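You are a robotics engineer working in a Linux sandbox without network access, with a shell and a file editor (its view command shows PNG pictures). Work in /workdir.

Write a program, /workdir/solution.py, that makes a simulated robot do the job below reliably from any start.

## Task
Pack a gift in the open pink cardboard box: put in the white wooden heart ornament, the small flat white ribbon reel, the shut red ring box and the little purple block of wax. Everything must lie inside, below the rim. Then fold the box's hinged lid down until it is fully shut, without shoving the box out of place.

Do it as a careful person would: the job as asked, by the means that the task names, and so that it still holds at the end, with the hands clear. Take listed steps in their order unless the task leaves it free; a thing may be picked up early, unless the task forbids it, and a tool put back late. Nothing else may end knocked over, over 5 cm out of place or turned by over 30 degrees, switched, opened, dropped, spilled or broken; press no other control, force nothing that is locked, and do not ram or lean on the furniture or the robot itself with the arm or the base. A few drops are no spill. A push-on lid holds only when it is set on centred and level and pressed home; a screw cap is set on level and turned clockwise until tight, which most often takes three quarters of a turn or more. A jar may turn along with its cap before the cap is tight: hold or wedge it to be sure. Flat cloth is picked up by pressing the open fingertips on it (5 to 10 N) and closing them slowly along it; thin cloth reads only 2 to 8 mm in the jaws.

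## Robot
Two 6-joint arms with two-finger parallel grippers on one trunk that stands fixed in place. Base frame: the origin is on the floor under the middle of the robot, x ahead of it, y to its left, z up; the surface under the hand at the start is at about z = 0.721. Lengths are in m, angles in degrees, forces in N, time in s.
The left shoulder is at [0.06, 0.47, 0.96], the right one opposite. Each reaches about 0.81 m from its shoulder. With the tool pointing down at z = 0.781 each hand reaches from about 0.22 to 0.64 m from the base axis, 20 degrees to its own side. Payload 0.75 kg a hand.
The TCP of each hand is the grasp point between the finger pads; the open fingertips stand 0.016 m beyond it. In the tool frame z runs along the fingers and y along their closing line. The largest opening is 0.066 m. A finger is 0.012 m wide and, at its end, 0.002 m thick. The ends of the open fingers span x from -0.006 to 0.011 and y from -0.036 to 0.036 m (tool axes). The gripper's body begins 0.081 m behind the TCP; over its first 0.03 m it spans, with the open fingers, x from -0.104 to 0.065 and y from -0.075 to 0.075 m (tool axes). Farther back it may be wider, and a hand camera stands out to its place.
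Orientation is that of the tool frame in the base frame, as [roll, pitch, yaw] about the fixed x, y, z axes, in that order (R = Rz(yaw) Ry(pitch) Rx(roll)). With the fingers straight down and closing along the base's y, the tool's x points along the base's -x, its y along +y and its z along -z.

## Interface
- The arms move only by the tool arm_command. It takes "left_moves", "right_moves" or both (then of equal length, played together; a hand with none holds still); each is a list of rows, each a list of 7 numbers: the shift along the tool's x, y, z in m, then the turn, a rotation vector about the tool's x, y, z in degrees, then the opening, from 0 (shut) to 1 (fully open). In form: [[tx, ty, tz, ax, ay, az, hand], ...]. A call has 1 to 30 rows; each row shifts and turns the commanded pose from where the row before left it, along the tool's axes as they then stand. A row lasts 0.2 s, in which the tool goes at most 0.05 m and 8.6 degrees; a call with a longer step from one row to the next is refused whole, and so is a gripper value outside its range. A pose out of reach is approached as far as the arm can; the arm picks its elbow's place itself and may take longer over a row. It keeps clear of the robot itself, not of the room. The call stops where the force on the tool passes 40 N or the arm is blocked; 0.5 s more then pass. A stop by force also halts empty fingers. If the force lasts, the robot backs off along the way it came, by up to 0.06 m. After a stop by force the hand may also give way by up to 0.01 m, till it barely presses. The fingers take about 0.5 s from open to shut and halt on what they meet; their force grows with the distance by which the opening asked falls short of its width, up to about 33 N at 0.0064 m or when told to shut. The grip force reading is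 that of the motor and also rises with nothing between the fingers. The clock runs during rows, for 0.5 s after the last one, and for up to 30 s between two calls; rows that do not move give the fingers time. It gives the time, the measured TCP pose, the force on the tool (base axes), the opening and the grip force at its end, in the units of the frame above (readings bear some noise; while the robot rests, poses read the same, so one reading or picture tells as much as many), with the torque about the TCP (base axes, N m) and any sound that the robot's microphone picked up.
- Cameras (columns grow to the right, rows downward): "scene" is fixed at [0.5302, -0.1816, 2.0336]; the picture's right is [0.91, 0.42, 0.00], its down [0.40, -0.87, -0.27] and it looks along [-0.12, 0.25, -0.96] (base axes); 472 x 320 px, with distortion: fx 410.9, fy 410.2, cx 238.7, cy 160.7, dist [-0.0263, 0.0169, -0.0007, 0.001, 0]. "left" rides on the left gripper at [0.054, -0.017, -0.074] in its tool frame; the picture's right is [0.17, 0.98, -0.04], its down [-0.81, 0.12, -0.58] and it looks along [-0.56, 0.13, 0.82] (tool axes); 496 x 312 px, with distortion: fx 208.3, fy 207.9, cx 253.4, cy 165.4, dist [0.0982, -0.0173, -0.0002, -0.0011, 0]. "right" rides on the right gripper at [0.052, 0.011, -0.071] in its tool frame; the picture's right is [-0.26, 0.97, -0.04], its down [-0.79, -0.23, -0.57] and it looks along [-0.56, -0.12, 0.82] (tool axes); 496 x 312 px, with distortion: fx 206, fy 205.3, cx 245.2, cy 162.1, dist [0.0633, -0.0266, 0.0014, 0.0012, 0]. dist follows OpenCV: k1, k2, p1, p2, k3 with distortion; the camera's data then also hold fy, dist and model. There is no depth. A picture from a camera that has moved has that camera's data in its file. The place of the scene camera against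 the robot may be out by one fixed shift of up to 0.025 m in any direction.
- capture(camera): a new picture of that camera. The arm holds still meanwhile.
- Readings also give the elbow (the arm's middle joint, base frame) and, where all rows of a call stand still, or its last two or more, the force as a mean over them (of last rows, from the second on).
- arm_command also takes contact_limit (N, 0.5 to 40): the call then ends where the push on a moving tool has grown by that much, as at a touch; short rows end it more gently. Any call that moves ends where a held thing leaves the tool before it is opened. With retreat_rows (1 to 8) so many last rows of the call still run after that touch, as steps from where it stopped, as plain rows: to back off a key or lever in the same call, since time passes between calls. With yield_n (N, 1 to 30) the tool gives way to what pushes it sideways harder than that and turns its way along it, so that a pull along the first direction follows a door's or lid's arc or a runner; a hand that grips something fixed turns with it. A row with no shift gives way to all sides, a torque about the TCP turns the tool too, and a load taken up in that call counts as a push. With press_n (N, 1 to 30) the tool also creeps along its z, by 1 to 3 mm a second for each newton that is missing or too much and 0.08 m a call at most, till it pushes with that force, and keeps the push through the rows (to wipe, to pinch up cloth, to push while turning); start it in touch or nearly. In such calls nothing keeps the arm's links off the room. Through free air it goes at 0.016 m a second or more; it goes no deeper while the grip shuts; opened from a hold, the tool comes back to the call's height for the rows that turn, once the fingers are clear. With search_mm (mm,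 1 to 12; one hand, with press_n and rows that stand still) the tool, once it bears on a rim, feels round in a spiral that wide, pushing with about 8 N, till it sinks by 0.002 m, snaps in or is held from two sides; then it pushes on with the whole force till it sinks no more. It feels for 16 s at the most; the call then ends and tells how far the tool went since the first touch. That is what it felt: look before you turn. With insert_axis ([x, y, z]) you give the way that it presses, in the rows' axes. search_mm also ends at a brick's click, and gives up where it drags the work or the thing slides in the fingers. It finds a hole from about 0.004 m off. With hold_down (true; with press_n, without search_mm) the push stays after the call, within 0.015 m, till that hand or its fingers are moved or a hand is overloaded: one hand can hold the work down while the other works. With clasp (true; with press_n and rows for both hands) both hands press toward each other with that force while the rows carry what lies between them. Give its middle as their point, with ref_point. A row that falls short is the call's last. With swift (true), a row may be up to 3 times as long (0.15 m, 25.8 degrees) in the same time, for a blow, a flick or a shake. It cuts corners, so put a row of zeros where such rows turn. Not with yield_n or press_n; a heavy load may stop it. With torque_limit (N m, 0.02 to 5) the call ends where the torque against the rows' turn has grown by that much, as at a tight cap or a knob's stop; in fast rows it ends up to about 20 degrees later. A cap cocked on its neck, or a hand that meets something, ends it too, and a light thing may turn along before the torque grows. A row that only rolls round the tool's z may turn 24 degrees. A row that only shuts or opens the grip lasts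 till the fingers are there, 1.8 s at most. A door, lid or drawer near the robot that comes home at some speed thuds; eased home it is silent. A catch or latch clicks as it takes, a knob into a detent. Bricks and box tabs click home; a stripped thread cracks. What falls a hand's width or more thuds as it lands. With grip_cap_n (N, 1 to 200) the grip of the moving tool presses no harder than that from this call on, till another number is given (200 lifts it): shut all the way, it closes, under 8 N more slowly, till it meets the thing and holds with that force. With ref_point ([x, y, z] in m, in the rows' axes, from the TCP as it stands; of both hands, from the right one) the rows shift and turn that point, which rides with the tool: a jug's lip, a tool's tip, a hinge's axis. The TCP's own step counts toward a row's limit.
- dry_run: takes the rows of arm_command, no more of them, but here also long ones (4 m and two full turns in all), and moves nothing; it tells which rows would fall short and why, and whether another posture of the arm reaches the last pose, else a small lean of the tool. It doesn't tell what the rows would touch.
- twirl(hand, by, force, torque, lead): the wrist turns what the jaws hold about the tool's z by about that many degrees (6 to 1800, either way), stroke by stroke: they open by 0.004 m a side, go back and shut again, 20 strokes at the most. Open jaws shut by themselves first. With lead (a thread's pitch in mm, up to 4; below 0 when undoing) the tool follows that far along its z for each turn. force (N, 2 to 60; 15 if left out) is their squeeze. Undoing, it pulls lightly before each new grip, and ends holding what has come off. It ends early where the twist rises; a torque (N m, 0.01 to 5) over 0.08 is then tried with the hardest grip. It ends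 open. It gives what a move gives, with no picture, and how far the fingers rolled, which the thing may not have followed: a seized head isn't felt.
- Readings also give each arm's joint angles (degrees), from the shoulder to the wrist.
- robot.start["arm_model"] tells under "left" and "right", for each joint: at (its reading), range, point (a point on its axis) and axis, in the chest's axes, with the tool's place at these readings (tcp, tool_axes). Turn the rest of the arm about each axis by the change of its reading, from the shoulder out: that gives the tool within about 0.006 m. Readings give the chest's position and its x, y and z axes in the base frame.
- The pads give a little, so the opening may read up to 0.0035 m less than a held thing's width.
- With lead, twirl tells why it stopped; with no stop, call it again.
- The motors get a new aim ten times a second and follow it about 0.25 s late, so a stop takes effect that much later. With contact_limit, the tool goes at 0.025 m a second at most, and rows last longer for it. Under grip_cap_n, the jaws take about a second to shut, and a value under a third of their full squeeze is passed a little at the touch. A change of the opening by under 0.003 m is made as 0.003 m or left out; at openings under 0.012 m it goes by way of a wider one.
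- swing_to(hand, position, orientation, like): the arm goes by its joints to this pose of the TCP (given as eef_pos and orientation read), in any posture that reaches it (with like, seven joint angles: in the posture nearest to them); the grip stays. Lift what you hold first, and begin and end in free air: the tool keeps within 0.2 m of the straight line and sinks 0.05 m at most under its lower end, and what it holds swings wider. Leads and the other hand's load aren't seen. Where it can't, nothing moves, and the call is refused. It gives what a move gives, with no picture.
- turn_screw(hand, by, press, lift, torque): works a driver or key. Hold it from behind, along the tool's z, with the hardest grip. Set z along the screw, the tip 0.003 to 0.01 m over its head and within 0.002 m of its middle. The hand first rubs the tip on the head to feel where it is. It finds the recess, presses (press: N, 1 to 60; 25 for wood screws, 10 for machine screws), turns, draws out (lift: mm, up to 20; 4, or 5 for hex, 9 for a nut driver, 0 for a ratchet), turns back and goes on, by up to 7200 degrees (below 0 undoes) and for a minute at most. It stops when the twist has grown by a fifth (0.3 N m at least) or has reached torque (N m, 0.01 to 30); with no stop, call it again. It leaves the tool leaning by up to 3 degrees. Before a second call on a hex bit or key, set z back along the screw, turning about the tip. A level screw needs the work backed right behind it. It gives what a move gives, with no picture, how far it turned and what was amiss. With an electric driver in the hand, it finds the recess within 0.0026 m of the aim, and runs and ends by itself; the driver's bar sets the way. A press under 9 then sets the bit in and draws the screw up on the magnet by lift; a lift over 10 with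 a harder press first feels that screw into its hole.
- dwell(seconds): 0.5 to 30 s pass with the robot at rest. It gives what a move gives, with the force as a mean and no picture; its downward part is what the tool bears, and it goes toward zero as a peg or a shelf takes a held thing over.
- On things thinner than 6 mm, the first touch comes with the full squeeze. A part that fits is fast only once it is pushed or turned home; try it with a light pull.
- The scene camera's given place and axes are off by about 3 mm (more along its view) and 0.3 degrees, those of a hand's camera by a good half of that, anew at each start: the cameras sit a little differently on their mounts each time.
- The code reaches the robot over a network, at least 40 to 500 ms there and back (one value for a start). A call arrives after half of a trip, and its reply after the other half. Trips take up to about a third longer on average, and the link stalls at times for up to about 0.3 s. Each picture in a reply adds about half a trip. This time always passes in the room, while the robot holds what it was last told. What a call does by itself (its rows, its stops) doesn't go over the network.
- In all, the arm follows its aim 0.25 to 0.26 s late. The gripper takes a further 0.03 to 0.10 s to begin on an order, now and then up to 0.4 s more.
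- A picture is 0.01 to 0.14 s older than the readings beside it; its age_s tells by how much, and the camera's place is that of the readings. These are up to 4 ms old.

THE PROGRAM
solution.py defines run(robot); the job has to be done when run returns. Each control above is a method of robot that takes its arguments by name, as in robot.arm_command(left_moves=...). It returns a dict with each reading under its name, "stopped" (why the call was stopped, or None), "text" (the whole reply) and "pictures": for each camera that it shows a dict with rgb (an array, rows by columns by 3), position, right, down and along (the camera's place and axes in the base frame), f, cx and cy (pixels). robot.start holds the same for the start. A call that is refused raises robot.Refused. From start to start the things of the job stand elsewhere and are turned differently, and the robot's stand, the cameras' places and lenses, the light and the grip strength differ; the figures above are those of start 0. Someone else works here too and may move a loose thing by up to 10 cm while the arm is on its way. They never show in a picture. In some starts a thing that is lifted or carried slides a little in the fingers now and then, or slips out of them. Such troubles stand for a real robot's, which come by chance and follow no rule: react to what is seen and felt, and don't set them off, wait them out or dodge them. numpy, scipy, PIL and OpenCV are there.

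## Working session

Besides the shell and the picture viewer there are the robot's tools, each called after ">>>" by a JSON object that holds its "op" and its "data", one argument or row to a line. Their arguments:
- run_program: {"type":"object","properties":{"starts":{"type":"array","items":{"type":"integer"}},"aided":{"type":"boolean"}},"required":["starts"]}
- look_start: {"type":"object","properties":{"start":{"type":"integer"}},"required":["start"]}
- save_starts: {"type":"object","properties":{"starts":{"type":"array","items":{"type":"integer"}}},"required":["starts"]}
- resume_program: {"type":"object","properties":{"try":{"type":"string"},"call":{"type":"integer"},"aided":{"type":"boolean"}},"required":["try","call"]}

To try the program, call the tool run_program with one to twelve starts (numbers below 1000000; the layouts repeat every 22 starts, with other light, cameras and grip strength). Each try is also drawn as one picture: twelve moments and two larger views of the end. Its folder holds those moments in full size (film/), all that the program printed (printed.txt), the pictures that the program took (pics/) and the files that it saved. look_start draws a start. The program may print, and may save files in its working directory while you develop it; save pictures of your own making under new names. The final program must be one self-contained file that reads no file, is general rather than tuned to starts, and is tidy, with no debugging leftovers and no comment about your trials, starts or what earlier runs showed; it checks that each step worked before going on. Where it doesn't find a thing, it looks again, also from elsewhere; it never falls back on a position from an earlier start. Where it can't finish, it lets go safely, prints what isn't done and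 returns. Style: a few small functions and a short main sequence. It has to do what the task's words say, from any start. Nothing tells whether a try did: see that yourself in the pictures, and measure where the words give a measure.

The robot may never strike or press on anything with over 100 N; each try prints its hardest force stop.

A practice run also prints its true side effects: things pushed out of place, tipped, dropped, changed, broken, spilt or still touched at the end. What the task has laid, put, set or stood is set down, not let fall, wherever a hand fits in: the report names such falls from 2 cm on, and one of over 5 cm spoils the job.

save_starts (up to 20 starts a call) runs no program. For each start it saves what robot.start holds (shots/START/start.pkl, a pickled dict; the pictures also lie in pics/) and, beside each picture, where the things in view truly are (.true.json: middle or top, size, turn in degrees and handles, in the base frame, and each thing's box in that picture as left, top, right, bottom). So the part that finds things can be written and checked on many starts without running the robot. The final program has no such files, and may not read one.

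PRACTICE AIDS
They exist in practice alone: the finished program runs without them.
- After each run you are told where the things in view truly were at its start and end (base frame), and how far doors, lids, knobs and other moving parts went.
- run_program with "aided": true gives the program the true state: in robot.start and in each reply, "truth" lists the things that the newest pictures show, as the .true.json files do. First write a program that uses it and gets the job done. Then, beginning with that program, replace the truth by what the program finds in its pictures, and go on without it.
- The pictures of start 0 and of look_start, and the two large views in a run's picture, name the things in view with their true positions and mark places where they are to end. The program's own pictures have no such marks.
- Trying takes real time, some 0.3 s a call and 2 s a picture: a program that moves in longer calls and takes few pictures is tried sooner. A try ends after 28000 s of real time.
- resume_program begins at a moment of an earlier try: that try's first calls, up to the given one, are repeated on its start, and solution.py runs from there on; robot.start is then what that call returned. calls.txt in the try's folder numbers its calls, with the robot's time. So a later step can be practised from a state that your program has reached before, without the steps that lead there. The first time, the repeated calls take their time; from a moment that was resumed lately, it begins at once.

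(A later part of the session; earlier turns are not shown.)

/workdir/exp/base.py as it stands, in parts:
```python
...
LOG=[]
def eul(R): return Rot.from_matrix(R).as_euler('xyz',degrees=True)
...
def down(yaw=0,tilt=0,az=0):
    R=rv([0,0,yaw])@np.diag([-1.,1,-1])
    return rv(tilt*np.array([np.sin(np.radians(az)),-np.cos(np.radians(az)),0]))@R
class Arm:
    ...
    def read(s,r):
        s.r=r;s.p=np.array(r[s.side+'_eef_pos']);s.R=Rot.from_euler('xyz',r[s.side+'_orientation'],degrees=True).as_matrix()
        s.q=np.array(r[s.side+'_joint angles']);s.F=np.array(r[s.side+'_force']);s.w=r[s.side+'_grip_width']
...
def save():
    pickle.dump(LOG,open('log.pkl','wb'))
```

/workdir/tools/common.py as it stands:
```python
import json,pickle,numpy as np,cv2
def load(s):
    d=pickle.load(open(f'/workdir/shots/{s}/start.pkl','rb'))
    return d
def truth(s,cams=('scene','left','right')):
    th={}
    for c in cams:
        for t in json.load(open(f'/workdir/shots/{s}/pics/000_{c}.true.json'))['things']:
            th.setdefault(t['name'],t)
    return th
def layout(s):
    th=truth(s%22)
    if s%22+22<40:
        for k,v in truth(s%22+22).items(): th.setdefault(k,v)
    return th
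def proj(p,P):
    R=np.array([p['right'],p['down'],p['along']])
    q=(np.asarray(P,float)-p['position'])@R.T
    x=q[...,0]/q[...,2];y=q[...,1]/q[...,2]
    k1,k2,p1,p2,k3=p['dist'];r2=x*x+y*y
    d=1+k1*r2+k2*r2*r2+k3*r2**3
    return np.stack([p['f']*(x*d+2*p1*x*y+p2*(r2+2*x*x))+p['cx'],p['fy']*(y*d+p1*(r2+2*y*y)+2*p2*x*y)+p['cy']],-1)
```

View /workdir/view/a.png

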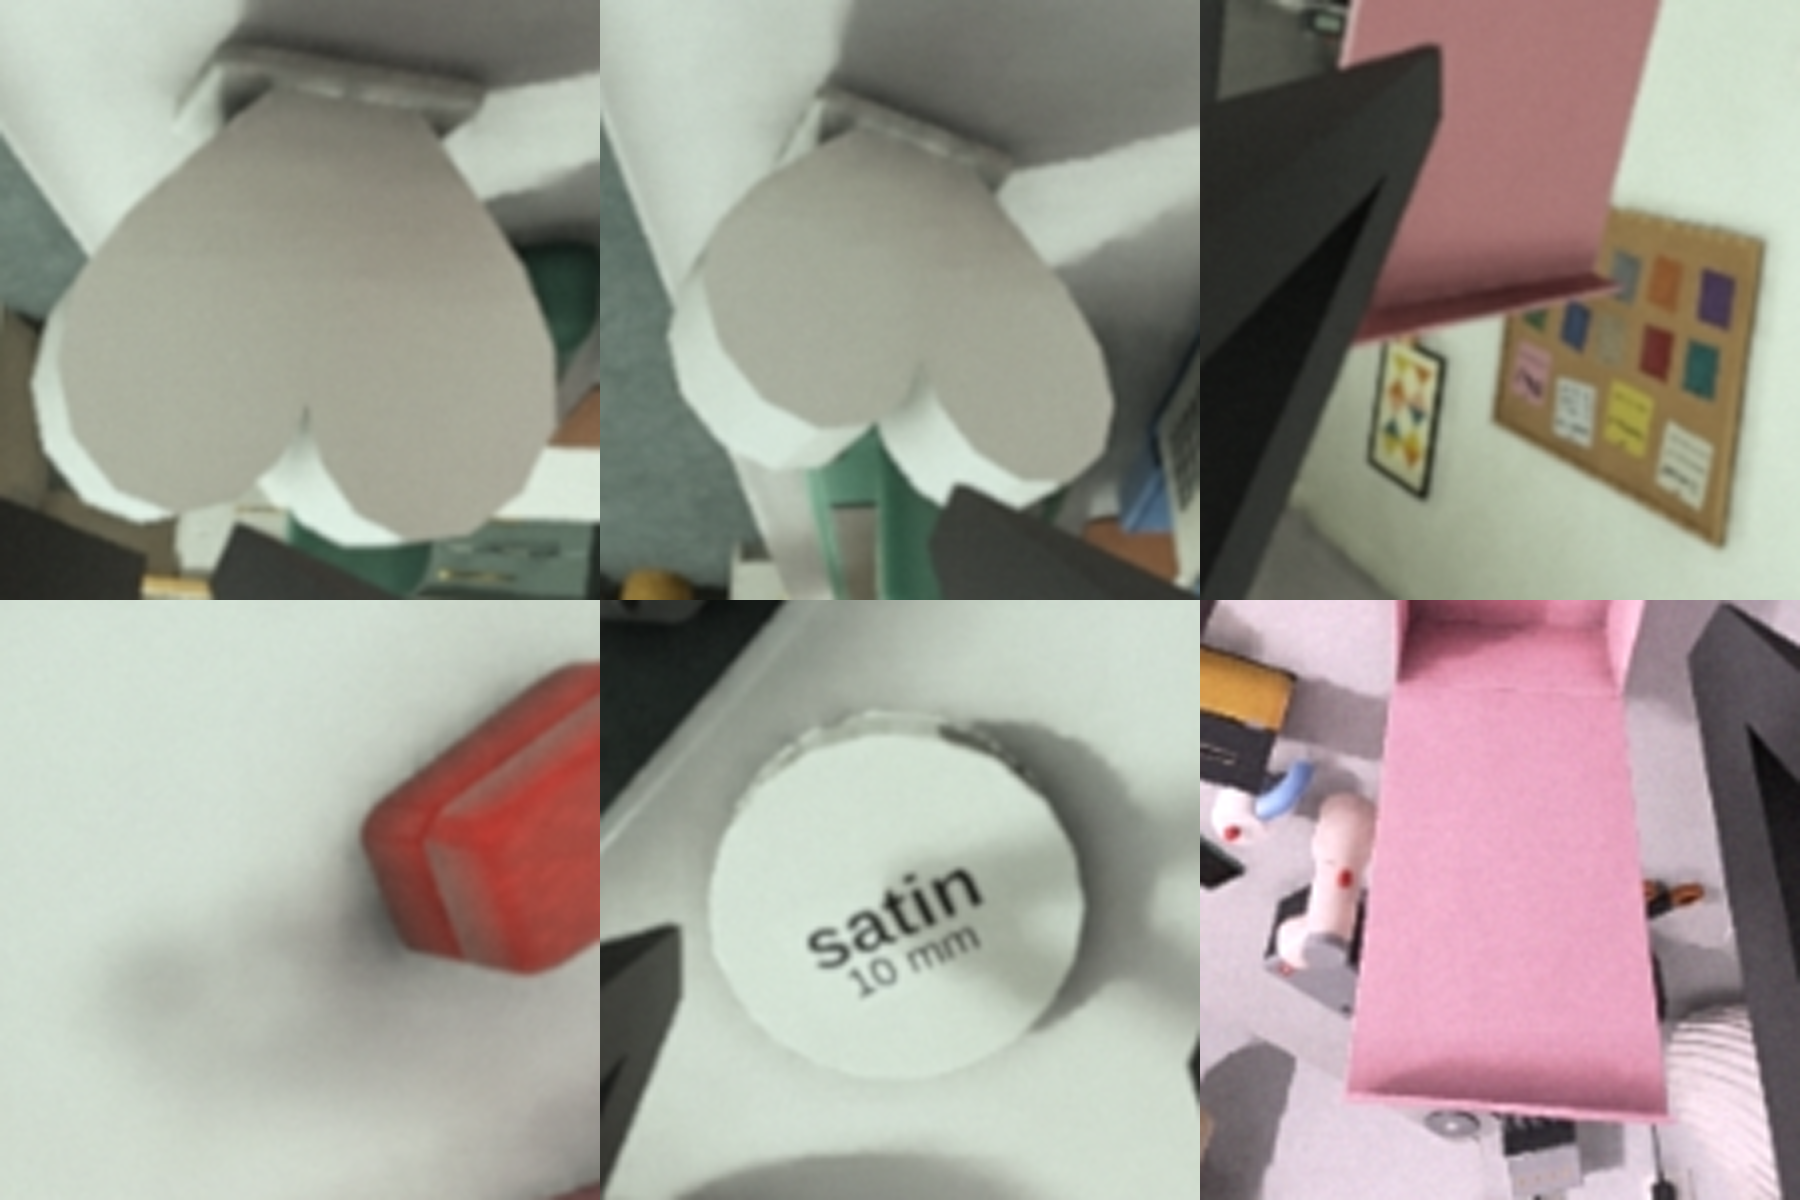

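```bash
cd /workdir; cat > tools/study.py <<'E'
import sys; sys.path.insert(0,'/workdir/tools')
from common import *
from scipy.spatial.transform import Rotation as Rot
from scipy.optimize import least_squares
from scipy.ndimage import map_coordinates
np.set_printoptions(precision=4,suppress=True,linewidth=200)
def tool_of(r,side): return np.array(r[side+'_eef_pos']),Rot.from_euler('xyz',r[side+'_orientation'],degrees=True).as_matrix()
def seg(a,b,step=0.008):
    a=np.array(a,float);b=np.array(b,float);n=max(2,int(np.linalg.norm(b-a)/step));t=(np.arange(n)+.5)/n
    return a+t[:,None]*(b-a),np.tile((b-a)/np.linalg.norm(b-a),(n,1))
def box_parts(th,flap=0.03,ext=0.003):
    b=th['shoe box'];l=th['shoe box lid'];c=np.array(b['centre']);pv=np.array(l['pivot']);z0=b['foot_top_z'][0]
    f=c-pv;f[2]=0;f/=np.linalg.norm(f);ax=np.array(l['axis']);ax=ax/np.linalg.norm(ax)
    a=np.cross(f,[0,0,1]);a*=np.sign(a@ax);a=(a+ax);a/=np.linalg.norm(a);f=np.cross([0,0,1],a)*np.sign(np.cross([0,0,1],a)@f)
    c=np.array([c[0],c[1],z0]);Z=np.array([0,0,1.])
    C=lambda i,j,k:c+a*.09*i+f*.145*j+Z*.095*k
    ring=[(1,1),(1,-1),(-1,-1),(-1,1)]
    plates=[];edges=[]
    for p,q in zip(ring,ring[1:]+ring[:1]):
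        plates.append((C(*p,0),C(*q,0)-C(*p,0),Z*.095));edges+=[(C(*p,0),C(*q,0)),(C(*p,0),C(*p,1))]
        if not(p[1]==q[1]==-1): edges.append((C(*p,1),C(*q,1)))
    an=np.radians(l['now']);u=f*np.cos(an)+Z*np.sin(an);n=f*np.sin(an)-Z*np.cos(an);h=c-f*.145+Z*.096
    Ln=.29+ext
    plates+=[(h-a*.09,a*.18,u*Ln),(h-a*.09+u*Ln,a*.18,n*flap)]
    for s in(-1,1): edges+=[(h+s*a*.09,h+s*a*.09+u*Ln),(h+s*a*.09+u*Ln,h+s*a*.09+u*Ln+n*flap)]
    edges+=[(h-a*.09+u*Ln,h+a*.09+u*Ln),(h-a*.09+u*Ln+n*flap,h+a*.09+u*Ln+n*flap)]
    S=[seg(*e) for e in edges]
    return np.vstack([s[0] for s in S]),np.vstack([s[1] for s in S]),plates
def hidden(P,cam,plates):
    h=np.zeros(len(P),bool);d=cam-P
    for o,a,b in plates:
        n=np.cross(a,b);t=((o-P)@n)/(d@n+1e-12);X=P+t[:,None]*d-o
        u=X@a/(a@a);v=X@b/(b@b)
        h|=(t*np.linalg.norm(d,axis=1)>0.003)&(t<1)&(u>0)&(u<1)&(v>0)&(v<1)
    return h
def round_box(t,cam,half,rad,H,edge):
    c=np.array(t['centre']);z0=t['foot_top_z'][0];y=np.radians(t['yaw']);R=Rot.from_rotvec([0,0,y]).as_matrix()
    c=np.array([c[0],c[1],z0]);v=R.T@(cam-c-[0,0,H/2]);v/=np.linalg.norm(v)
    e1=np.cross(v,[0.01,0.02,1]);e1/=np.linalg.norm(e1);e2=np.cross(v,e1)
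    k=np.array([[i,j,l] for i in(-1,1) for j in(-1,1) for l in(-1,1)])
    dirs=Rot.random(600,random_state=0).apply([0,0,1])
    hz=dirs*[1,1,0];hz/=np.linalg.norm(hz,axis=1)[:,None]
    pts=np.sign(dirs)*[half-rad,half-rad,H/2-edge]+hz*(rad-edge)+dirs*edge+[0,0,H/2]
    W=c+pts@R.T
    q=(W-cam);q2=np.stack([q@(R@e1),q@(R@e2)],1)/(-q@(R@v))[:,None]
    idx=cv2.convexHull(q2.astype(np.float32),returnPoints=False)[:,0]
    poly=W[idx];L=np.r_[0,np.cumsum(np.linalg.norm(np.roll(poly,-1,0)-poly,axis=1))];s=np.linspace(0,L[-1],40,endpoint=False)
    i=np.searchsorted(L,s,'right')-1;d=np.roll(poly,-1,0)[i]-poly[i];n=np.linalg.norm(d,axis=1)[:,None]
    return poly[i]+d/n*(s-L[i])[:,None],d/n
def scene_edges(th,cam,**kw):
    P,T,pl=box_parts(th,**kw);Ps=[P];Ts=[T]
    if 'wax melt' in th: a,b=round_box(th['wax melt'],cam,.012,.004,.014,.003);Ps.append(a);Ts.append(b)
    if 'ring box' in th: a,b=round_box(th['ring box'],cam,.024,.006,.042,.005);Ps.append(a);Ts.append(b)
    if 'ribbon reel' in th:
        t=np.linspace(0,2*np.pi,40,endpoint=False);c=np.array(th['ribbon reel']['centre'])+[0,0,.007]
        Ps.append(c+.028*np.c_[np.cos(t),np.sin(t),0*t]);Ts.append(np.c_[-np.sin(t),np.cos(t),0*t])
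    P=np.vstack(Ps);T=np.vstack(Ts);k=~hidden(P,cam,pl)
    return P[k],T[k]
def finger_mask(p,tp,tR,w):
    m=np.zeros(p['rgb'].shape[:2],np.uint8)
    Rc=np.array([p['right'],p['down'],p['along']])
    for s in(-1,1):
        pts=np.array([[x,s*(w/2+y),z] for z,xs,ys in[(.017,(-.006,.007),(-.001,.003)),(-.03,(-.02,.024),(0,.024)),(-.058,(-.024,.032),(0,.03))] for x in xs for y in ys])
        q=(tp+pts@tR.T-p['position'])@Rc.T;q[:,2]=np.maximum(q[:,2],.004)
        uv=q[:,:2]/q[:,2:]*p['f']*1.02+[p['cx'],p['cy']]
        cv2.fillConvexPoly(m,cv2.convexHull(uv.astype(np.int32)),1)
    return cv2.dilate(m,np.ones((9,9),np.uint8))>0
def moved(p,x,about):
    q=dict(p);R=Rot.from_rotvec(x[:3]).as_matrix()
    for k in('right','down','along'): q[k]=R@p[k]
    q['position']=about+R@(p['position']-about)+x[3:6];return q
def feat(p):
    f=np.log(cv2.GaussianBlur(p['rgb'].astype(np.float32),(0,0),0.7)+15)
    return np.dstack([f.mean(2)*.6,2.5*(f[...,0]-f[...,1]),1.5*(f[...,2]-f[...,1])])
def usable(p,P,mask):
    Rc=np.array([p['right'],p['down'],p['along']]);q=(P-p['position'])@Rc.T
    uv=proj(p,P);H,W=mask.shape
    ok=(q[:,2]>.02)&(np.hypot(q[:,0],q[:,1])<1.6*q[:,2])&(uv[:,0]>3)&(uv[:,0]<W-4)&(uv[:,1]>3)&(uv[:,1]<H-4)
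    ok[ok]=~mask[uv[ok,1].astype(int),uv[ok,0].astype(int)];return ok
def normals(p,P,T):
    uv=proj(p,P);t=proj(p,P+T*1e-3)-uv;t/=np.linalg.norm(t,axis=1)[:,None]+1e-9
    return uv,np.c_[-t[:,1],t[:,0]]
def fit_cam(p,th,tp,mask,sp=0.01,x0=None,**kw):
    F=feat(p);gx=cv2.Sobel(F,-1,1,0)/8;gy=cv2.Sobel(F,-1,0,1)/8
    P,T=scene_edges(th,p['position'],**kw)
    if usable(p,P,mask).sum()<25: return None
    if x0 is None:
        E=[]
        for a in np.arange(12)*np.pi/12:
            s=np.linalg.norm(gx*np.cos(a)+gy*np.sin(a),axis=2)-np.linalg.norm(-gx*np.sin(a)+gy*np.cos(a),axis=2);s=np.maximum(s,0);s=s/(s+.03);s[mask]=0
            E.append(cv2.GaussianBlur(cv2.dilate(s,np.ones((3,3))),(0,0),2))
        E=np.array(E);best=(-1,None);g=np.radians(np.arange(-7,7.1,1.0))
        ok=usable(p,P,mask&False);Pk=P[ok][::2];uv,n=normals(p,Pk,T[ok][::2]);k=np.round(np.arctan2(n[:,1],n[:,0])/np.pi*12).astype(int)%12
        J=np.stack([(proj(moved(p,np.eye(6)[i]*1e-3,tp),Pk)-uv)*1e3 for i in range(6)],-1)
        gt=np.array([-.012,0,.012])
        X=np.stack(np.meshgrid(g,g,g,gt,gt,gt),-1).reshape(-1,6)
        U=np.round(uv+np.einsum('nij,mj->mni',J,X)).astype(int)
        sc=E[k,np.clip(U[...,1],0,mask.shape[0]-1),np.clip(U[...,0],0,mask.shape[1]-1)].mean(1)*(1-.02*(X[:,3:]**2).sum(1)/.012**2)
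        x=X[sc.argmax()]
    else: x=x0
    for rad in(6,4,3,2,2):
        q=moved(p,x,tp);P,T=scene_edges(th,q['position'],**kw);ok=usable(q,P,mask);P=P[ok];T=T[ok]
        if len(P)<20: return None
        uv,n=normals(q,P,T);s=np.arange(-rad,rad+.01,.25);U=uv[:,None]+s[None,:,None]*n[:,None]
        g=np.sqrt(sum((map_coordinates(gx[...,c],[U[...,1],U[...,0]],order=1)*n[:,:1]+map_coordinates(gy[...,c],[U[...,1],U[...,0]],order=1)*n[:,1:])**2 for c in range(3)))
        j=(g*np.exp(-.3*(s/rad)**2)).argmax(1);gm=g[np.arange(len(j)),j];w=gm/(gm+.03)*(j>0)*(j<len(s)-1);tg=uv+s[j][:,None]*n
        f=lambda x:np.r_[((proj(moved(p,x,tp),P)-tg)*n).sum(1)*w,x[3:]/sp*.7,x[:3]/.08*.7]
        r=least_squares(f,x,loss='cauchy',f_scale=.7,x_scale=[.01]*3+[.003]*3);x=r.x
    cov=np.linalg.inv(r.jac.T@r.jac)
    return x,np.sqrt(np.diag(cov)),len(P),np.mean((np.abs(s[j])<1)&(gm>.015)),P
def draw(p,P,mask=None,z=2):
    im=cv2.resize(p['rgb'][:,:,::-1],None,fx=z,fy=z,interpolation=cv2.INTER_CUBIC)
    for u in proj(p,P): cv2.circle(im,(int((u[0]+.5)*z),int((u[1]+.5)*z)),1,(0,255,0),-1)
    if mask is not None:
        cs,_=cv2.findContours(cv2.resize(mask.astype(np.uint8),None,fx=z,fy=z),0,1);cv2.drawContours(im,cs,-1,(255,0,0),1)
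    return im
if __name__=='__main__':
    log=pickle.load(open(sys.argv[1],'rb'));th=layout(0);ims=[]
    for i,(tag,c,r) in enumerate(log):
        if c=='left' and not tag.startswith('shut'):
            rd=log[i-1][2];tp,tR=tool_of(rd,c);p=r['pictures'][c];m=finger_mask(p,tp,tR,rd[c+'_grip_width'])
            o=fit_cam(p,th,tp,m)
            if o is None: continue
            x,sd,n,inl,P=o
            print(tag,'rot',np.degrees(x[:3]).round(1),'tool',np.degrees(tR.T@x[:3]).round(1),'mm',(x[3:]*1e3).round(1),'sd',np.degrees(sd[:3]).round(1),(sd[3:]*1e3).round(1),n,round(inl,2),rd[c+'_joint angles'])
            ims.append(draw(moved(p,x,tp),P,m,1))
    ims+=[ims[0]*0]*4
    cv2.imwrite('view/a.png',np.vstack([np.hstack(ims[i:i+4]) for i in range(0,len(ims)-4,4)]))
E
time python3 tools/study.py runs/004_start0/log.pkl
```

```text
v1 rot [ 1.9  0.2 -0.7] tool [-1.   1.1  1.4] mm [-3.7  2.7 -4.3] sd [0.3 0.2 0.2] [1.3 2.5 1.2] 259 0.89 [21.6, -5.9, 0.0, 94.5, 4.9, 62.2, -9.5]
v2 rot [ 2.1  0.2 -0.9] tool [-1.2  0.9  1.7] mm [-3.5  1.  -3.8] sd [0.3 0.2 0.2] [1.1 1.8 1.6] 167 0.9 [19.0, 13.1, 0.0, 93.1, 1.3, 44.1, -1.8]
v3 rot [ 2.4  0.6 -0.4] tool [-1.5  1.4  1.4] mm [-2.2 -0.1 -1.5] sd [0.4 0.4 0.4] [1.4 2.3 1.1] 124 0.84 [23.6, 34.0, 0.0, 71.9, -2.3, 44.2, 4.9]
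v4 rot [ 2.   0.6 -0.6] tool [0.7 1.9 0.6] mm [-2.  -0.9 -0.1] sd [0.2 0.1 0.1] [0.6 0.8 0.6] 267 0.7 [16.1, 25.8, 0.0, 71.2, 14.8, 71.4, -76.7]
v5 rot [-1.  -0.9 -5.5] tool [ 4.8 -1.2  2.8] mm [  6.9  18.5 -12.2] sd [0.4 0.5 0.5] [1.1 3.7 3.7] 132 0.78 [19.1, -8.2, 0.0, 122.1, 67.6, 24.8, -78.8]
ring rot [ 0.7 -1.5 -1.7] tool [-0.7 -1.4  1.7] mm [-9.7  3.9 -2.7] sd [0.3 0.2 0.2] [0.4 0.7 0.6] 121 0.69 [30.0, 22.4, 0.0, 100.3, 0.5, 57.0, 29.1]
ring2 rot [ 2.3  3.8 -1.3] tool [-2.3  3.8  1.3] mm [2.  2.7 8.6] sd [0.6 0.3 0.2] [0.4 0.7 0.7] 68 0.96 [30.0, 27.9, 0.0, 101.7, 0.6, 50.0, 29.2]
ring3 rot [ 2.1  0.3 -0.9] tool [-1.6  0.3  1.7] mm [-0.1  2.5 -0.9] sd [0.2 0.1 0.2] [0.6 0.2 0.5] 117 0.8 [34.4, 24.3, 0.0, 114.7, -32.8, 25.4, 62.2]
wax rot [ 1.8  1.9 -1.5] tool [-1.8  1.9  1.5] mm [0.4 4.5 6.1] sd [0.6 0.4 0.2] [0.4 1.1 2.1] 87 0.83 [36.8, 10.9, 0.0, 128.4, 0.4, 41.6, 36.5]
reel rot [ 2.  -1.8 -7.3] tool [-2.6  0.4  7.4] mm [2.7 5.1 0.9] sd [3.2 2.9 6.9] [5.4 4.6 2.1] 44 0.93 [60.0, 32.7, 0.0, 89.2, 0.0, 57.9, 10.4]
reel2 rot [ 1.2 -1.1 -0. ] tool [-1.6  0.2  0. ] mm [2.9 6.3 0.2] sd [2.1 2.3 6.5] [1.7 1.7 1.2] 37 0.78 [60.0, 38.1, 0.0, 89.4, 0.0, 52.0, 10.3]
reel3 rot [ 1.7  0.2 -1.4] tool [-1.   1.4  1.4] mm [5.7 5.9 0.6] sd [0.6 0.3 0.2] [0.8 1.8 2.1] 71 0.93 [60.0, 28.7, 0.0, 83.4, 0.0, 70.1, 10.1]
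real	0m5.483s
user	0m4.248s
sys	0m1.290s
```

View /workdir/view/a.png

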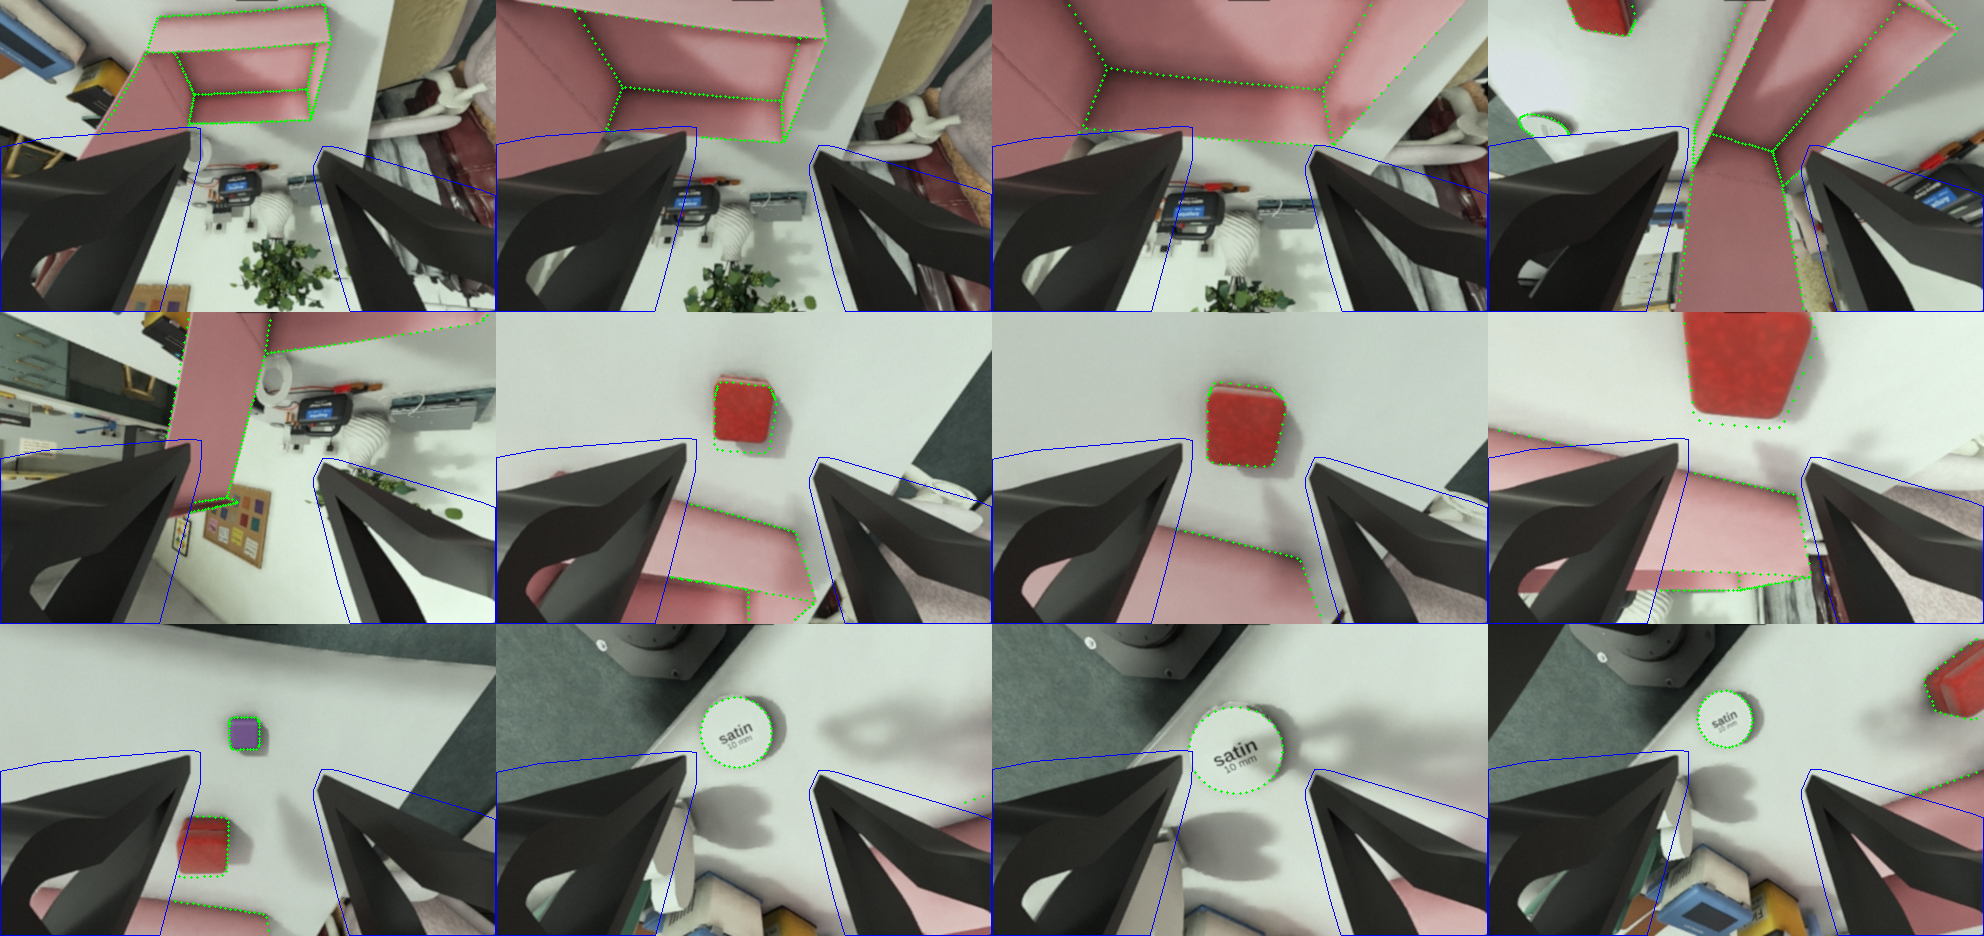

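```bash
cd /workdir; cat > exp/kin.py <<'E'
SH={'left':np.array([.06,.47,.96]),'right':np.array([.06,-.47,.96])}
L1,L2,L3,OFF=np.hypot(.3,.05955),.3,.1997,np.arctan2(.05955,.3)
RT=np.array([[0,0,1.],[0,1,0],[-1,0,0]])
def ra(i,a):
    a=np.asarray(a,float);R=np.zeros(a.shape+(3,3));j,k=(i+1)%3,(i+2)%3
    R[...,i,i]=1;R[...,j,j]=R[...,k,k]=np.cos(a);R[...,k,j]=np.sin(a);R[...,j,k]=-np.sin(a);return R
def fk(side,q):
    q=np.radians(q);B=ra(2,q[...,0]);E=SH[side]+L1*(B@ra(1,q[...,1]+OFF))[...,2]
    F=B@ra(1,q[...,1]+q[...,2]-np.pi/2);W=E+L2*F[...,0];R=F@ra(0,q[...,3])@ra(1,q[...,4])@ra(0,q[...,5])@RT
    return W+L3*R[...,2],R
def ik(side,p,R):
    d=p-L3*R[...,2]-SH[side];D=np.linalg.norm(d,axis=-1);q1=np.arctan2(d[...,1],d[...,0])
    up=np.arcsin(d[...,2]/D)+np.arccos(np.clip((L1**2+D**2-L2**2)/(2*L1*D),-1,1))
    bend=np.arccos(np.clip((D**2-L1**2-L2**2)/(2*L1*L2),-1,1));q2=np.pi/2-up-OFF;q3=bend+OFF
    M=np.swapaxes(ra(2,q1)@ra(1,q2+q3-np.pi/2),-1,-2)@R@RT.T
    return np.degrees(np.stack([q1,q2,q3,np.arctan2(M[...,1,0],-M[...,2,0]),np.arccos(np.clip(M[...,0,0],-1,1)),np.arctan2(M[...,0,1],M[...,0,2])],-1))
def jgo(A,q,grip=None,step=0.04,tag='',still=0,**kw):
    q0=ik(A.side,A.cp,A.cR);q=np.array(q,float)
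    P,R=fk(A.side,np.linspace(q0,q,40))
    n=int(np.ceil(max(1,np.linalg.norm(np.diff(P,axis=0),axis=1).max()*39/step,np.degrees(Rot.from_matrix(np.swapaxes(R[:-1],1,2)@R[1:]).magnitude()).max()*39/8)))
    P,R=fk(A.side,np.linspace(q0,q,n+1));P[0],R[0]=A.cp,A.cR
    if grip is not None: A.grip=grip
    rows=[[*map(float,R[i].T@(P[i+1]-P[i])),*map(float,np.degrees(Rot.from_matrix(R[i].T@R[i+1]).as_rotvec())),A.grip] for i in range(n)]+[[0]*6+[A.grip]]*still
    for i in range(0,len(rows),30):
        r=A.robot.arm_command(**{A.side+'_moves':rows[i:i+30]},**kw);A.read(r)
        if r['stopped']: break
    A.cp,A.cR=P[-1],R[-1];qm=ik(A.side,A.p,A.R)
    extra=[l for l in r['text'].split('\n') if not l.startswith(('t:','left_','right_','chest')) and 'joints allow' not in l]
    LOG.append((tag,'move',dict(side=A.side,q0=q0,qc=q,qm=qm,r=r)))
    if tag: print(f"{tag} t={r['t']:.1f} q",q.round(1),'dq',(qm-q).round(2),'mm',((A.p-A.cp)*1e3).round(1),'F',A.F,'w',A.w,extra)
    if 'commanded pose is now the measured' in r['text']: A.cp,A.cR=A.p.copy(),A.R.copy()
    return r
def pgo(A,p,R=None,**kw): return jgo(A,ik(A.side,np.array(p,float),A.cR if R is None else R),**kw)
E
cat > exp/e3.py <<'E'
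def run(robot):
    L=Arm(robot,'left')
    print(ik('left',L.p,L.R),L.q)
    R0=down(-20,15,-20);p=np.array([0.5,0.36,0.95])
    pgo(L,p,R0,tag='a')
    for d,n in (([0,0,-.005],4),([0,0,.005],8),([0,0,-.005],7),([0,.003,0],5),([0,-.003,0],5),([.004,0,0],5),([-.004,0,0],6)):
        for i in range(n): p=p+d;pgo(L,p,tag=str(d))
    r=robot.dwell(seconds=5);L.read(r);print('dwell',(L.p-L.cp)*1e3)
    p=np.array([0.42,0.35,0.80]);t0=time.time()
    r=robot.swing_to(hand='left',position=p.tolist(),orientation=eul(down(-20)).tolist());L.read(r);print(r['t'],L.p-p,[l for l in r['text'].split('\n') if not l.startswith(('t:','left_','right_','chest'))])
    L.cp,L.cR=p,down(-20)
    pgo(L,p,tag='still')
    pgo(L,p-[0,0,.04],tag='dn')
    pgo(L,p-[0,0,.10],tag='touch',contact_limit=4,step=0.004)
    pgo(L,L.cp,tag='still')
    pgo(L,L.cp-[0,0,.005],tag='more');pgo(L,L.cp-[0,0,.005],tag='more');pgo(L,L.cp-[0,0,.005],tag='more')
    for i in range(8): pgo(L,L.cp+[0,0,.005],tag='up')
    pgo(L,p,tag='up')
    pgo(L,p-[0,0,.04],tag='dn')
    for i in range(12): pgo(L,L.cp-[0,0,.004],tag='dn')
    pgo(L,p,tag='up')
    save()
E
cat exp/base.py exp/kin.py exp/e3.py > solution.py
```

```text
(no output)
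```

>>> {"op": "run_program", "data": {
  "starts": [0]
}}

```text
start 0: the program ran to its end; ended at 90 s after 73 calls; force stops 0; side effects: none; picture: runs/005_start0/film.png
truly, at the start (base frame, m): heart ornament middle [0.322, -0.046, 0.763], turned -33.0 degrees; shoe box middle [0.645, 0.192, 0.769], turned 164.0 degrees; ribbon reel middle [0.294, 0.062, 0.728], turned 72.0 degrees; ring box middle [0.426, 0.257, 0.731], turned 92.0 degrees; wax melt middle [0.308, 0.285, 0.728], turned -173.0 degrees; shoe box lid middle [0.599, 0.032, 0.967], turned to 98.0 degrees (shut 0.0, open 105.0); punch lever middle [0.34, -0.246, 0.919], turned to -0.0 degrees (shut 0.0, open 35.0); punch ram middle [0.339, -0.197, 0.81], slid to -0.0 (shut 0.0, open 0.016)
truly, at the end (base frame, m): heart ornament middle [0.322, -0.046, 0.763], turned -33.0 degrees; shoe box middle [0.645, 0.192, 0.769], turned 164.0 degrees; ribbon reel middle [0.294, 0.062, 0.728], turned 72.0 degrees; ring box middle [0.426, 0.257, 0.731], turned 92.0 degrees; wax melt middle [0.308, 0.285, 0.728], turned -173.0 degrees; shoe box lid middle [0.599, 0.032, 0.967], turned to 98.0 degrees (shut 0.0, open 105.0); ring box lid middle [0.426, 0.257, 0.753], turned to -0.0 degrees (shut 0.0, open 105.0); punch lever middle [0.34, -0.246, 0.919], turned to -0.0 degrees (shut 0.0, open 35.0); left armrest middle [0.616, 0.609, 0.626], turned to -0.0 degrees (shut 0.0, open 90.0); punch ram middle [0.339, -0.197, 0.81], slid to -0.0 (shut 0.0, open 0.016)
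truly, parts that move: shoe box lid turns from 0 (shut) to 105 (open) degrees: 98 at the start, 98 to 98 on the way, 98 at the end; punch lever turns from 0 (shut) to 35 (open) degrees: -0 at the start, -0 to -0 on the way, -0 at the end; punch ram slides from 0 (shut) to 16 (open) mm: -0 at the start, -0 to -0 on the way, -0 at the end; ring box lid turns from 0 (shut) to 105 (open) degrees: -0 at the start, -0 to -0 on the way, -0 at the end; left armrest turns from 0 (shut) to 90 (open) degrees: -0 at the start, -0 to -0 on the way, -0 at the end
31.6   1.6] dq [ 0.05 -7.34  0.93  0.1   8.71 -0.03] mm [-8.5  3.4 46. ] F [ 7.1 -2.2 -9.9] w 0.0661 []
up t=71.0 q [-18.4  34.6 113.2   0.   32.3   1.6] dq [ 0.05 -7.2   0.75  0.11  8.95 -0.03] mm [-9.   3.6 45.6] F [  1.4  -0.2 -10.8] w 0.0661 []
up t=72.1 q [-18.4  33.7 113.3   0.   33.    1.6] dq [-0.01 -7.18  0.65  0.25  9.03 -0.2 ] mm [-9.2  3.6 45.7] F [ 3.1 -0.8 -9.4] w 0.0661 []
up t=73.4 q [-18.4  22.5 113.2   0.   44.3   1.6] dq [ 0.25 -5.52 -1.8   0.22  9.91  0.12] mm [-7.5  4.9 43.8] F [ -0.7  -0.8 -10.2] w 0.0661 []
dn t=74.7 q [-18.4  28.3 113.7   0.   38.    1.6] dq [ 0.27 -8.8  -1.13  0.15 10.22  0.17] mm [-0.7  2.5 62.4] F [ 2.2 -0.3  6.3] w 0.0661 []
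dn t=75.8 q [-18.4  28.9 113.7   0.   37.4   1.6] dq [ 0.26 -8.79 -0.98  0.15 10.07  0.16] mm [-0.6  2.4 61.8] F [3.3 0.1 6.3] w 0.0661 []
dn t=77.0 q [-18.4  29.5 113.6   0.   36.8   1.6] dq [ 0.22 -8.83 -0.87  0.15 10.09  0.11] mm [-0.8  2.2 61.6] F [0.6 0.6 6.2] w 0.0661 []
dn t=78.1 q [-18.4  30.1 113.6   0.   36.3   1.6] dq [ 0.13 -8.89 -0.75  0.15  9.94  0.03] mm [-0.5  1.5 61.6] F [1.6 0.2 7.2] w 0.0661 []
dn t=79.2 q [-18.4  30.7 113.6   0.   35.7   1.6] dq [ 0.17 -9.01 -0.69  0.15 10.    0.06] mm [-0.1  1.6 62.2] F [ 2.1 -0.2  5.7] w 0.0661 []
dn t=80.3 q [-18.4  31.4 113.5   0.   35.1   1.6] dq [ 0.14 -9.04 -0.65  0.15  9.99  0.03] mm [ 0.3  1.3 62.3] F [1.3 0.1 6.6] w 0.0661 []
dn t=81.5 q [-18.4  32.  113.5  -0.   34.5   1.6] dq [ 0.09 -9.14 -0.36  0.16  9.8  -0.03] mm [-0.3  1.1 61.9] F [ 3.4 -0.5  6.6] w 0.0661 []
dn t=82.5 q [-18.4  32.6 113.4  -0.   34.    1.6] dq [ 0.08 -9.12 -0.3   0.16  9.72 -0.04] mm [ 0.1  0.9 61.6] F [ 2.3 -0.4  6.7] w 0.0661 []
dn t=83.6 q [-18.4  33.3 113.3   0.   33.4   1.6] dq [ 0.12 -9.21 -0.23  0.16  9.74  0.01] mm [ 0.5  1.1 62. ] F [2.3 0.4 6.2] w 0.0661 []
dn t=84.7 q [-18.4  33.9 113.3  -0.   32.8   1.6] dq [ 0.03 -9.23  0.02  0.16  9.51 -0.09] mm [ 0.   0.6 61.3] F [ 2.3 -0.2  6.6] w 0.0661 []
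dn t=85.8 q [-18.4  34.6 113.2  -0.   32.3   1.6] dq [-0.04 -9.45  0.28  0.16  9.47 -0.16] mm [-0.6  0.3 61.9] F [2.9 0.1 7.1] w 0.0661 []
dn t=86.9 q [-18.4  35.2 113.   -0.   31.8   1.6] dq [-0.09 -9.45  0.44  0.16  9.31 -0.21] mm [-0.7  0.  61.4] F [2.1 0.5 5.7] w 0.0661 []
dn t=88.1 q [-18.4  35.9 112.9  -0.   31.2   1.6] dq [-0.04 -9.52  0.58  0.17  9.25 -0.16] mm [-0.5  0.3 61.5] F [2.4 0.1 6.8] w 0.0661 []
up t=89.7 q [-18.4  22.5 113.2  -0.   44.3   1.6] dq [-0.11 -5.22 -2.04  0.2   9.86 -0.23] mm [-7.1  2.2 42.8] F [ 0.   0.8 -9.9] w 0.0661 []
```

```bash
cd /workdir; d=$(ls -d runs/* | tail -1); echo $d; cut -c1-330 $d/printed.txt | sed 's/ q \[[^]]*\]//; s/w 0.0661//; s/  */ /g'
```

```text
runs/005_start0
[-48.8582 1.3924 59.6981 0.0428 119.4081 -48.8363] [ 48.9 1.3 0. 59.8 0. 119.4 48.8]
a t=2.7 dq [-0.04 -0.36 -0.95 -0.82 1. 0.28] mm [ 0.8 -3. 7.6] F [0.6 0.2 6.2] []
[0, 0, -0.005] t=4.0 dq [-0. -0.43 -0.62 -0.77 0.63 0.4 ] mm [ 0.6 -2.5 6.5] F [ 0.9 -1.2 6.3] []
[0, 0, -0.005] t=5.0 dq [ 0.12 -0.47 -0.48 -0.81 0.64 0.55] mm [ 0.2 -1.5 6. ] F [ 2.3 -1.8 7.1] []
[0, 0, -0.005] t=6.2 dq [ 0.1 -0.47 -0.38 -0.71 0.43 0.49] mm [ 0.5 -1.4 5.6] F [ 1.4 -0.4 6. ] []
[0, 0, -0.005] t=7.4 dq [ 0.1 -0.54 -0.35 -0.72 0.48 0.51] mm [ 0.3 -1.3 6. ] F [ 0.8 -1.6 7. ] []
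[0, 0, 0.005] t=8.5 dq [ 0.11 -0.15 0.12 -0.79 0.02 0.58] mm [-0.9 -1.2 0.6] F [-5.7 1.1 -0.8] []
[0, 0, 0.005] t=9.7 dq [ 0.12 0.17 0.33 -0.86 -0.11 0.64] mm [-1.7 -1.1 -3.1] F [-11. 2. -3.4] []
[0, 0, 0.005] t=10.8 dq [ 0.17 0.49 0.59 -0.8 -0.18 0.66] mm [-2.7 -0.3 -7. ] F [-6.9 0.8 -5.5] []
[0, 0, 0.005] t=12.0 dq [ 0.2 0.79 0.84 -0.88 -0.41 0.74] mm [ -3.2 -0.2 -10.6] F [-4.8 1. -6.5] []
[0, 0, 0.005] t=13.1 dq [ 0.18 1.12 0.63 -0.8 -0.15 0.67] mm [ -3. -0.2 -12.3] F [-2.2 -1. -7.6] []
[0, 0, 0.005] t=14.2 dq [ 0.23 1.4 0.63 -0.94 -0.31 0.89] mm [ -2.4 -0.4 -14.4] F [-1.7 -0.5 -7.6] []
[0, 0, 0.005] t=15.3 dq [ 0.22 1.63 0.69 -0.87 -0.2 0.83] mm [ -2.9 -0.2 -16.6] F [ 0.9 -1.1 -8.6] []
[0, 0, 0.005] t=16.4 dq [ 0.25 1.71 0.69 -0.87 -0.28 0.85] mm [ -2.4 -0.1 -17.2] F [ 0.8 -0.8 -9.4] []
[0, 0, -0.005] t=17.5 dq [ 0.26 1.46 0.07 -0.92 0.2 0.87] mm [ -1.1 -0.5 -12. ] F [ 8.2 -2. -1.5] []
[0, 0, -0.005] t=18.8 dq [ 0.23 1.19 -0.47 -0.89 0.4 0.82] mm [ 0.8 -1. -6.9] F [12.4 -2.9 2.1] []
[0, 0, -0.005] t=19.9 dq [ 0.19 0.96 -0.56 -0.78 0.4 0.62] mm [ 1.2 -1.1 -4.6] F [10.1 -2.5 3.5] []
[0, 0, -0.005] t=20.9 dq [ 0.21 0.62 -0.39 -0.82 0.37 0.66] mm [ 0.5 -0.9 -2.9] F [ 7.9 -2.2 3.7] []
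[0, 0, -0.005] t=22.0 dq [ 0.23 0.32 -0.51 -0.79 0.29 0.67] mm [ 1.5 -0.8 0.3] F [ 5.8 -1.1 4.7] []
[0, 0, -0.005] t=23.2 dq [ 0.25 -0.03 -0.49 -0.83 0.42 0.7 ] mm [ 1.1 -0.7 2.8] F [ 3.5 -1. 5.8] []
[0, 0, -0.005] t=24.3 dq [ 0.18 -0.2 -0.57 -0.71 0.34 0.47] mm [ 1.8 -1. 4.6] F [ 2. -0.3 6. ] []
[0, 0.003, 0] t=25.4 dq [-0.06 -0.07 -0.41 -0.67 0.26 0.42] mm [ 0.8 -2.6 2.8] F [ 4. -1.6 5.4] []
[0, 0.003, 0] t=26.4 dq [ 0.01 0.05 -0.46 -0.8 0.31 0.57] mm [ 0.9 -2.4 2.1] F [ 4. -1.9 5.1] []
[0, 0.003, 0] t=27.5 dq [ 0.04 0.13 -0.46 -0.76 0.33 0.47] mm [ 0.9 -2.1 1.4] F [ 3.7 -1.5 4.2] []
[0, 0.003, 0] t=28.6 dq [ 0.08 0.2 -0.25 -0.77 0.26 0.63] mm [ 0.1 -1.6 -0.3] F [ 7. -1.8 3.9] []
[0, 0.003, 0] t=29.7 dq [ 0.12 0.35 -0.37 -0.76 0.34 0.67] mm [ 0.5 -1.3 -0.8] F [ 6.8 -3. 4.9] []
[0, -0.003, 0] t=30.8 dq [ 0.46 0.23 -0.14 -0.96 0.25 1.02] mm [ 0.1 0.9 -1.1] F [4.4 0.5 2.7] []
[0, -0.003, 0] t=32.0 dq [ 0.41 0.1 0.05 -0.95 0.19 0.97] mm [-0.7 0.7 -1.1] F [1.6 1. 3.1] []
[0, -0.003, 0] t=33.1 dq [ 0.4 0.02 0.16 -0.92 0.14 0.85] mm [-1.1 0.8 -1.1] F [-2.6 0.4 1.2] []
[0, -0.003, 0] t=34.2 dq [ 0.32 -0.18 0.43 -0.94 0.07 0.87] mm [-2.3 0.4 -1. ] F [-10.9 3.2 -0.7] []
[0, -0.003, 0] t=35.3 dq [ 0.45 -0.19 0.41 -0.96 0.2 1.01] mm [-2.4 1.4 -0.9] F [-12.5 3.7 -1.5] []
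[0.004, 0, 0] t=36.5 dq [ 0.28 -0.63 0.78 -0.87 -0.26 0.8 ] mm [-2.9 0.5 0.8] F [-14.5 4.2 -2.6] []
[0.004, 0, 0] t=37.7 dq [ 0.16 -0.63 0.68 -0.82 -0.15 0.64] mm [-2.9 -0.4 1.4] F [-14.8 2.9 -3.4] []
[0.004, 0, 0] t=38.8 dq [ 0.03 -0.57 0.66 -0.81 -0.19 0.61] mm [-2.9 -1.4 1.1] F [-15.7 3.3 -2.6] []
[0.004, 0, 0] t=39.9 dq [ 0. -0.5 0.64 -0.89 -0.23 0.53] mm [-2.8 -1.9 0.7] F [-14.6 2.1 -3.5] []
[0.004, 0, 0] t=41.0 dq [ 0.09 -0.41 0.66 -0.78 -0.25 0.55] mm [-2.6 -0.9 -0.1] F [-14.9 2.3 -2. ] []
[-0.004, 0, 0] t=42.2 dq [ 0.21 0.3 -0.3 -0.79 0.1 0.66] mm [ 1. -0.8 -0.7] F [ 6.4 -1.3 4.3] []
[-0.004, 0, 0] t=43.3 dq [ 0.32 0.98 -0.12 -0.81 0.15 0.81] mm [-0.2 0.3 -7.3] F [11.6 -2.3 1.7] []
[-0.004, 0, 0] t=44.3 dq [ 0.34 1.72 -0.29 -0.96 0.31 0.94] mm [ -0.3 0.1 -12.3] F [17.1 -3. -1.1] []
[-0.004, 0, 0] t=45.4 dq [ 0.34 1.78 -0.36 -0.95 0.41 0.93] mm [ -0.3 0.1 -12.4] F [17.7 -3.8 -0.9] []
[-0.004, 0, 0] t=46.5 dq [ 0.34 1.72 -0.29 -0.97 0.3 0.95] mm [ -0.3 0. -12.1] F [17.6 -2.4 -1.7] []
[-0.004, 0, 0] t=47.6 dq [ 0.36 1.81 -0.41 -0.97 0.43 0.97] mm [ -0.1 0.1 -12.1] F [18.5 -3. -0.1] []
dwell [ -0.8 0.2 -11.8]
54.8 [0.0012 0.0009 0.0011] []
still t=55.9 dq [ 0.25 0.13 -0.13 -0.28 0.21 0.35] mm [ 0.2 1. -0.4] F [ 3. -0.4 6.4] []
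dn t=57.2 dq [ 0.16 -0.11 0.11 -0.31 0.21 0.4 ] mm [-1. 0.7 0.4] F [2.9 0.1 5.9] []
touch t=58.8 dq [ 0.1 -8.24 1.15 -0.28 8.2 0.22] mm [-3.7 1.3 51.4] F [ 1.9 0.5 -4.4] ["stopped in row 3 (left hand): the force on the tool changed by as much as was asked; the commanded pose now lies on the row's line, as far along as the tool got"]
still t=59.8 dq [ 0.1 -8.25 1.17 -0.28 8.18 0.12] mm [-3.8 1.3 51.4] F [ 6.3 -0.9 -4.7] []
more t=60.9 dq [ 0.14 -9.08 1.42 -0.29 8.46 0.27] mm [-2.9 1.3 56.2] F [ 6.1 -1.3 0.5] []
more t=62.0 dq [ 0.09 -9.87 1.73 -0.16 8.24 0.12] mm [-1. 0.6 60.6] F [ 2.9 -0.5 6.5] []
more t=63.1 dq [ 0.1 -10.03 2.01 -0.17 8.12 0.14] mm [-1.3 0.8 60.9] F [ 2.7 -0.9 5.7] []
up t=64.2 dq [ 0.13 -9.16 1.84 -0.31 7.83 0.29] mm [-2.9 1.2 55.6] F [ 0.1 -1.1 -1.4] []
up t=65.4 dq [ 0.09 -8.27 1.51 -0.28 7.87 0.22] mm [-4.5 1.5 50.6] F [ 5.2 -1.6 -5. ] []
up t=66.5 dq [ 0.11 -7.58 1.4 -0.24 7.98 0.3 ] mm [-7.1 2.6 46.3] F [ 9.5 -3.1 -11.4] []
up t=67.7 dq [ 0.03 -7.48 1.21 0.1 8.57 -0.05] mm [-8.5 3.3 46.2] F [ 7.6 -1. -10.8] []
up t=68.8 dq [ 0.06 -7.33 1.03 0.1 8.6 -0.02] mm [-8.3 3.4 45.7] F [ 6.2 -1.2 -10.8] []
up t=69.9 dq [ 0.05 -7.34 0.93 0.1 8.71 -0.03] mm [-8.5 3.4 46. ] F [ 7.1 -2.2 -9.9] []
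up t=71.0 dq [ 0.05 -7.2 0.75 0.11 8.95 -0.03] mm [-9. 3.6 45.6] F [ 1.4 -0.2 -10.8] []
up t=72.1 dq [-0.01 -7.18 0.65 0.25 9.03 -0.2 ] mm [-9.2 3.6 45.7] F [ 3.1 -0.8 -9.4] []
up t=73.4 dq [ 0.25 -5.52 -1.8 0.22 9.91 0.12] mm [-7.5 4.9 43.8] F [ -0.7 -0.8 -10.2] []
dn t=74.7 dq [ 0.27 -8.8 -1.13 0.15 10.22 0.17] mm [-0.7 2.5 62.4] F [ 2.2 -0.3 6.3] []
dn t=75.8 dq [ 0.26 -8.79 -0.98 0.15 10.07 0.16] mm [-0.6 2.4 61.8] F [3.3 0.1 6.3] []
dn t=77.0 dq [ 0.22 -8.83 -0.87 0.15 10.09 0.11] mm [-0.8 2.2 61.6] F [0.6 0.6 6.2] []
dn t=78.1 dq [ 0.13 -8.89 -0.75 0.15 9.94 0.03] mm [-0.5 1.5 61.6] F [1.6 0.2 7.2] []
dn t=79.2 dq [ 0.17 -9.01 -0.69 0.15 10. 0.06] mm [-0.1 1.6 62.2] F [ 2.1 -0.2 5.7] []
dn t=80.3 dq [ 0.14 -9.04 -0.65 0.15 9.99 0.03] mm [ 0.3 1.3 62.3] F [1.3 0.1 6.6] []
dn t=81.5 dq [ 0.09 -9.14 -0.36 0.16 9.8 -0.03] mm [-0.3 1.1 61.9] F [ 3.4 -0.5 6.6] []
dn t=82.5 dq [ 0.08 -9.12 -0.3 0.16 9.72 -0.04] mm [ 0.1 0.9 61.6] F [ 2.3 -0.4 6.7] []
dn t=83.6 dq [ 0.12 -9.21 -0.23 0.16 9.74 0.01] mm [ 0.5 1.1 62. ] F [2.3 0.4 6.2] []
dn t=84.7 dq [ 0.03 -9.23 0.02 0.16 9.51 -0.09] mm [ 0. 0.6 61.3] F [ 2.3 -0.2 6.6] []
dn t=85.8 dq [-0.04 -9.45 0.28 0.16 9.47 -0.16] mm [-0.6 0.3 61.9] F [2.9 0.1 7.1] []
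dn t=86.9 dq [-0.09 -9.45 0.44 0.16 9.31 -0.21] mm [-0.7 0. 61.4] F [2.1 0.5 5.7] []
dn t=88.1 dq [-0.04 -9.52 0.58 0.17 9.25 -0.16] mm [-0.5 0.3 61.5] F [2.4 0.1 6.8] []
up t=89.7 dq [-0.11 -5.22 -2.04 0.2 9.86 -0.23] mm [-7.1 2.2 42.8] F [ 0. 0.8 -9.9] []
```

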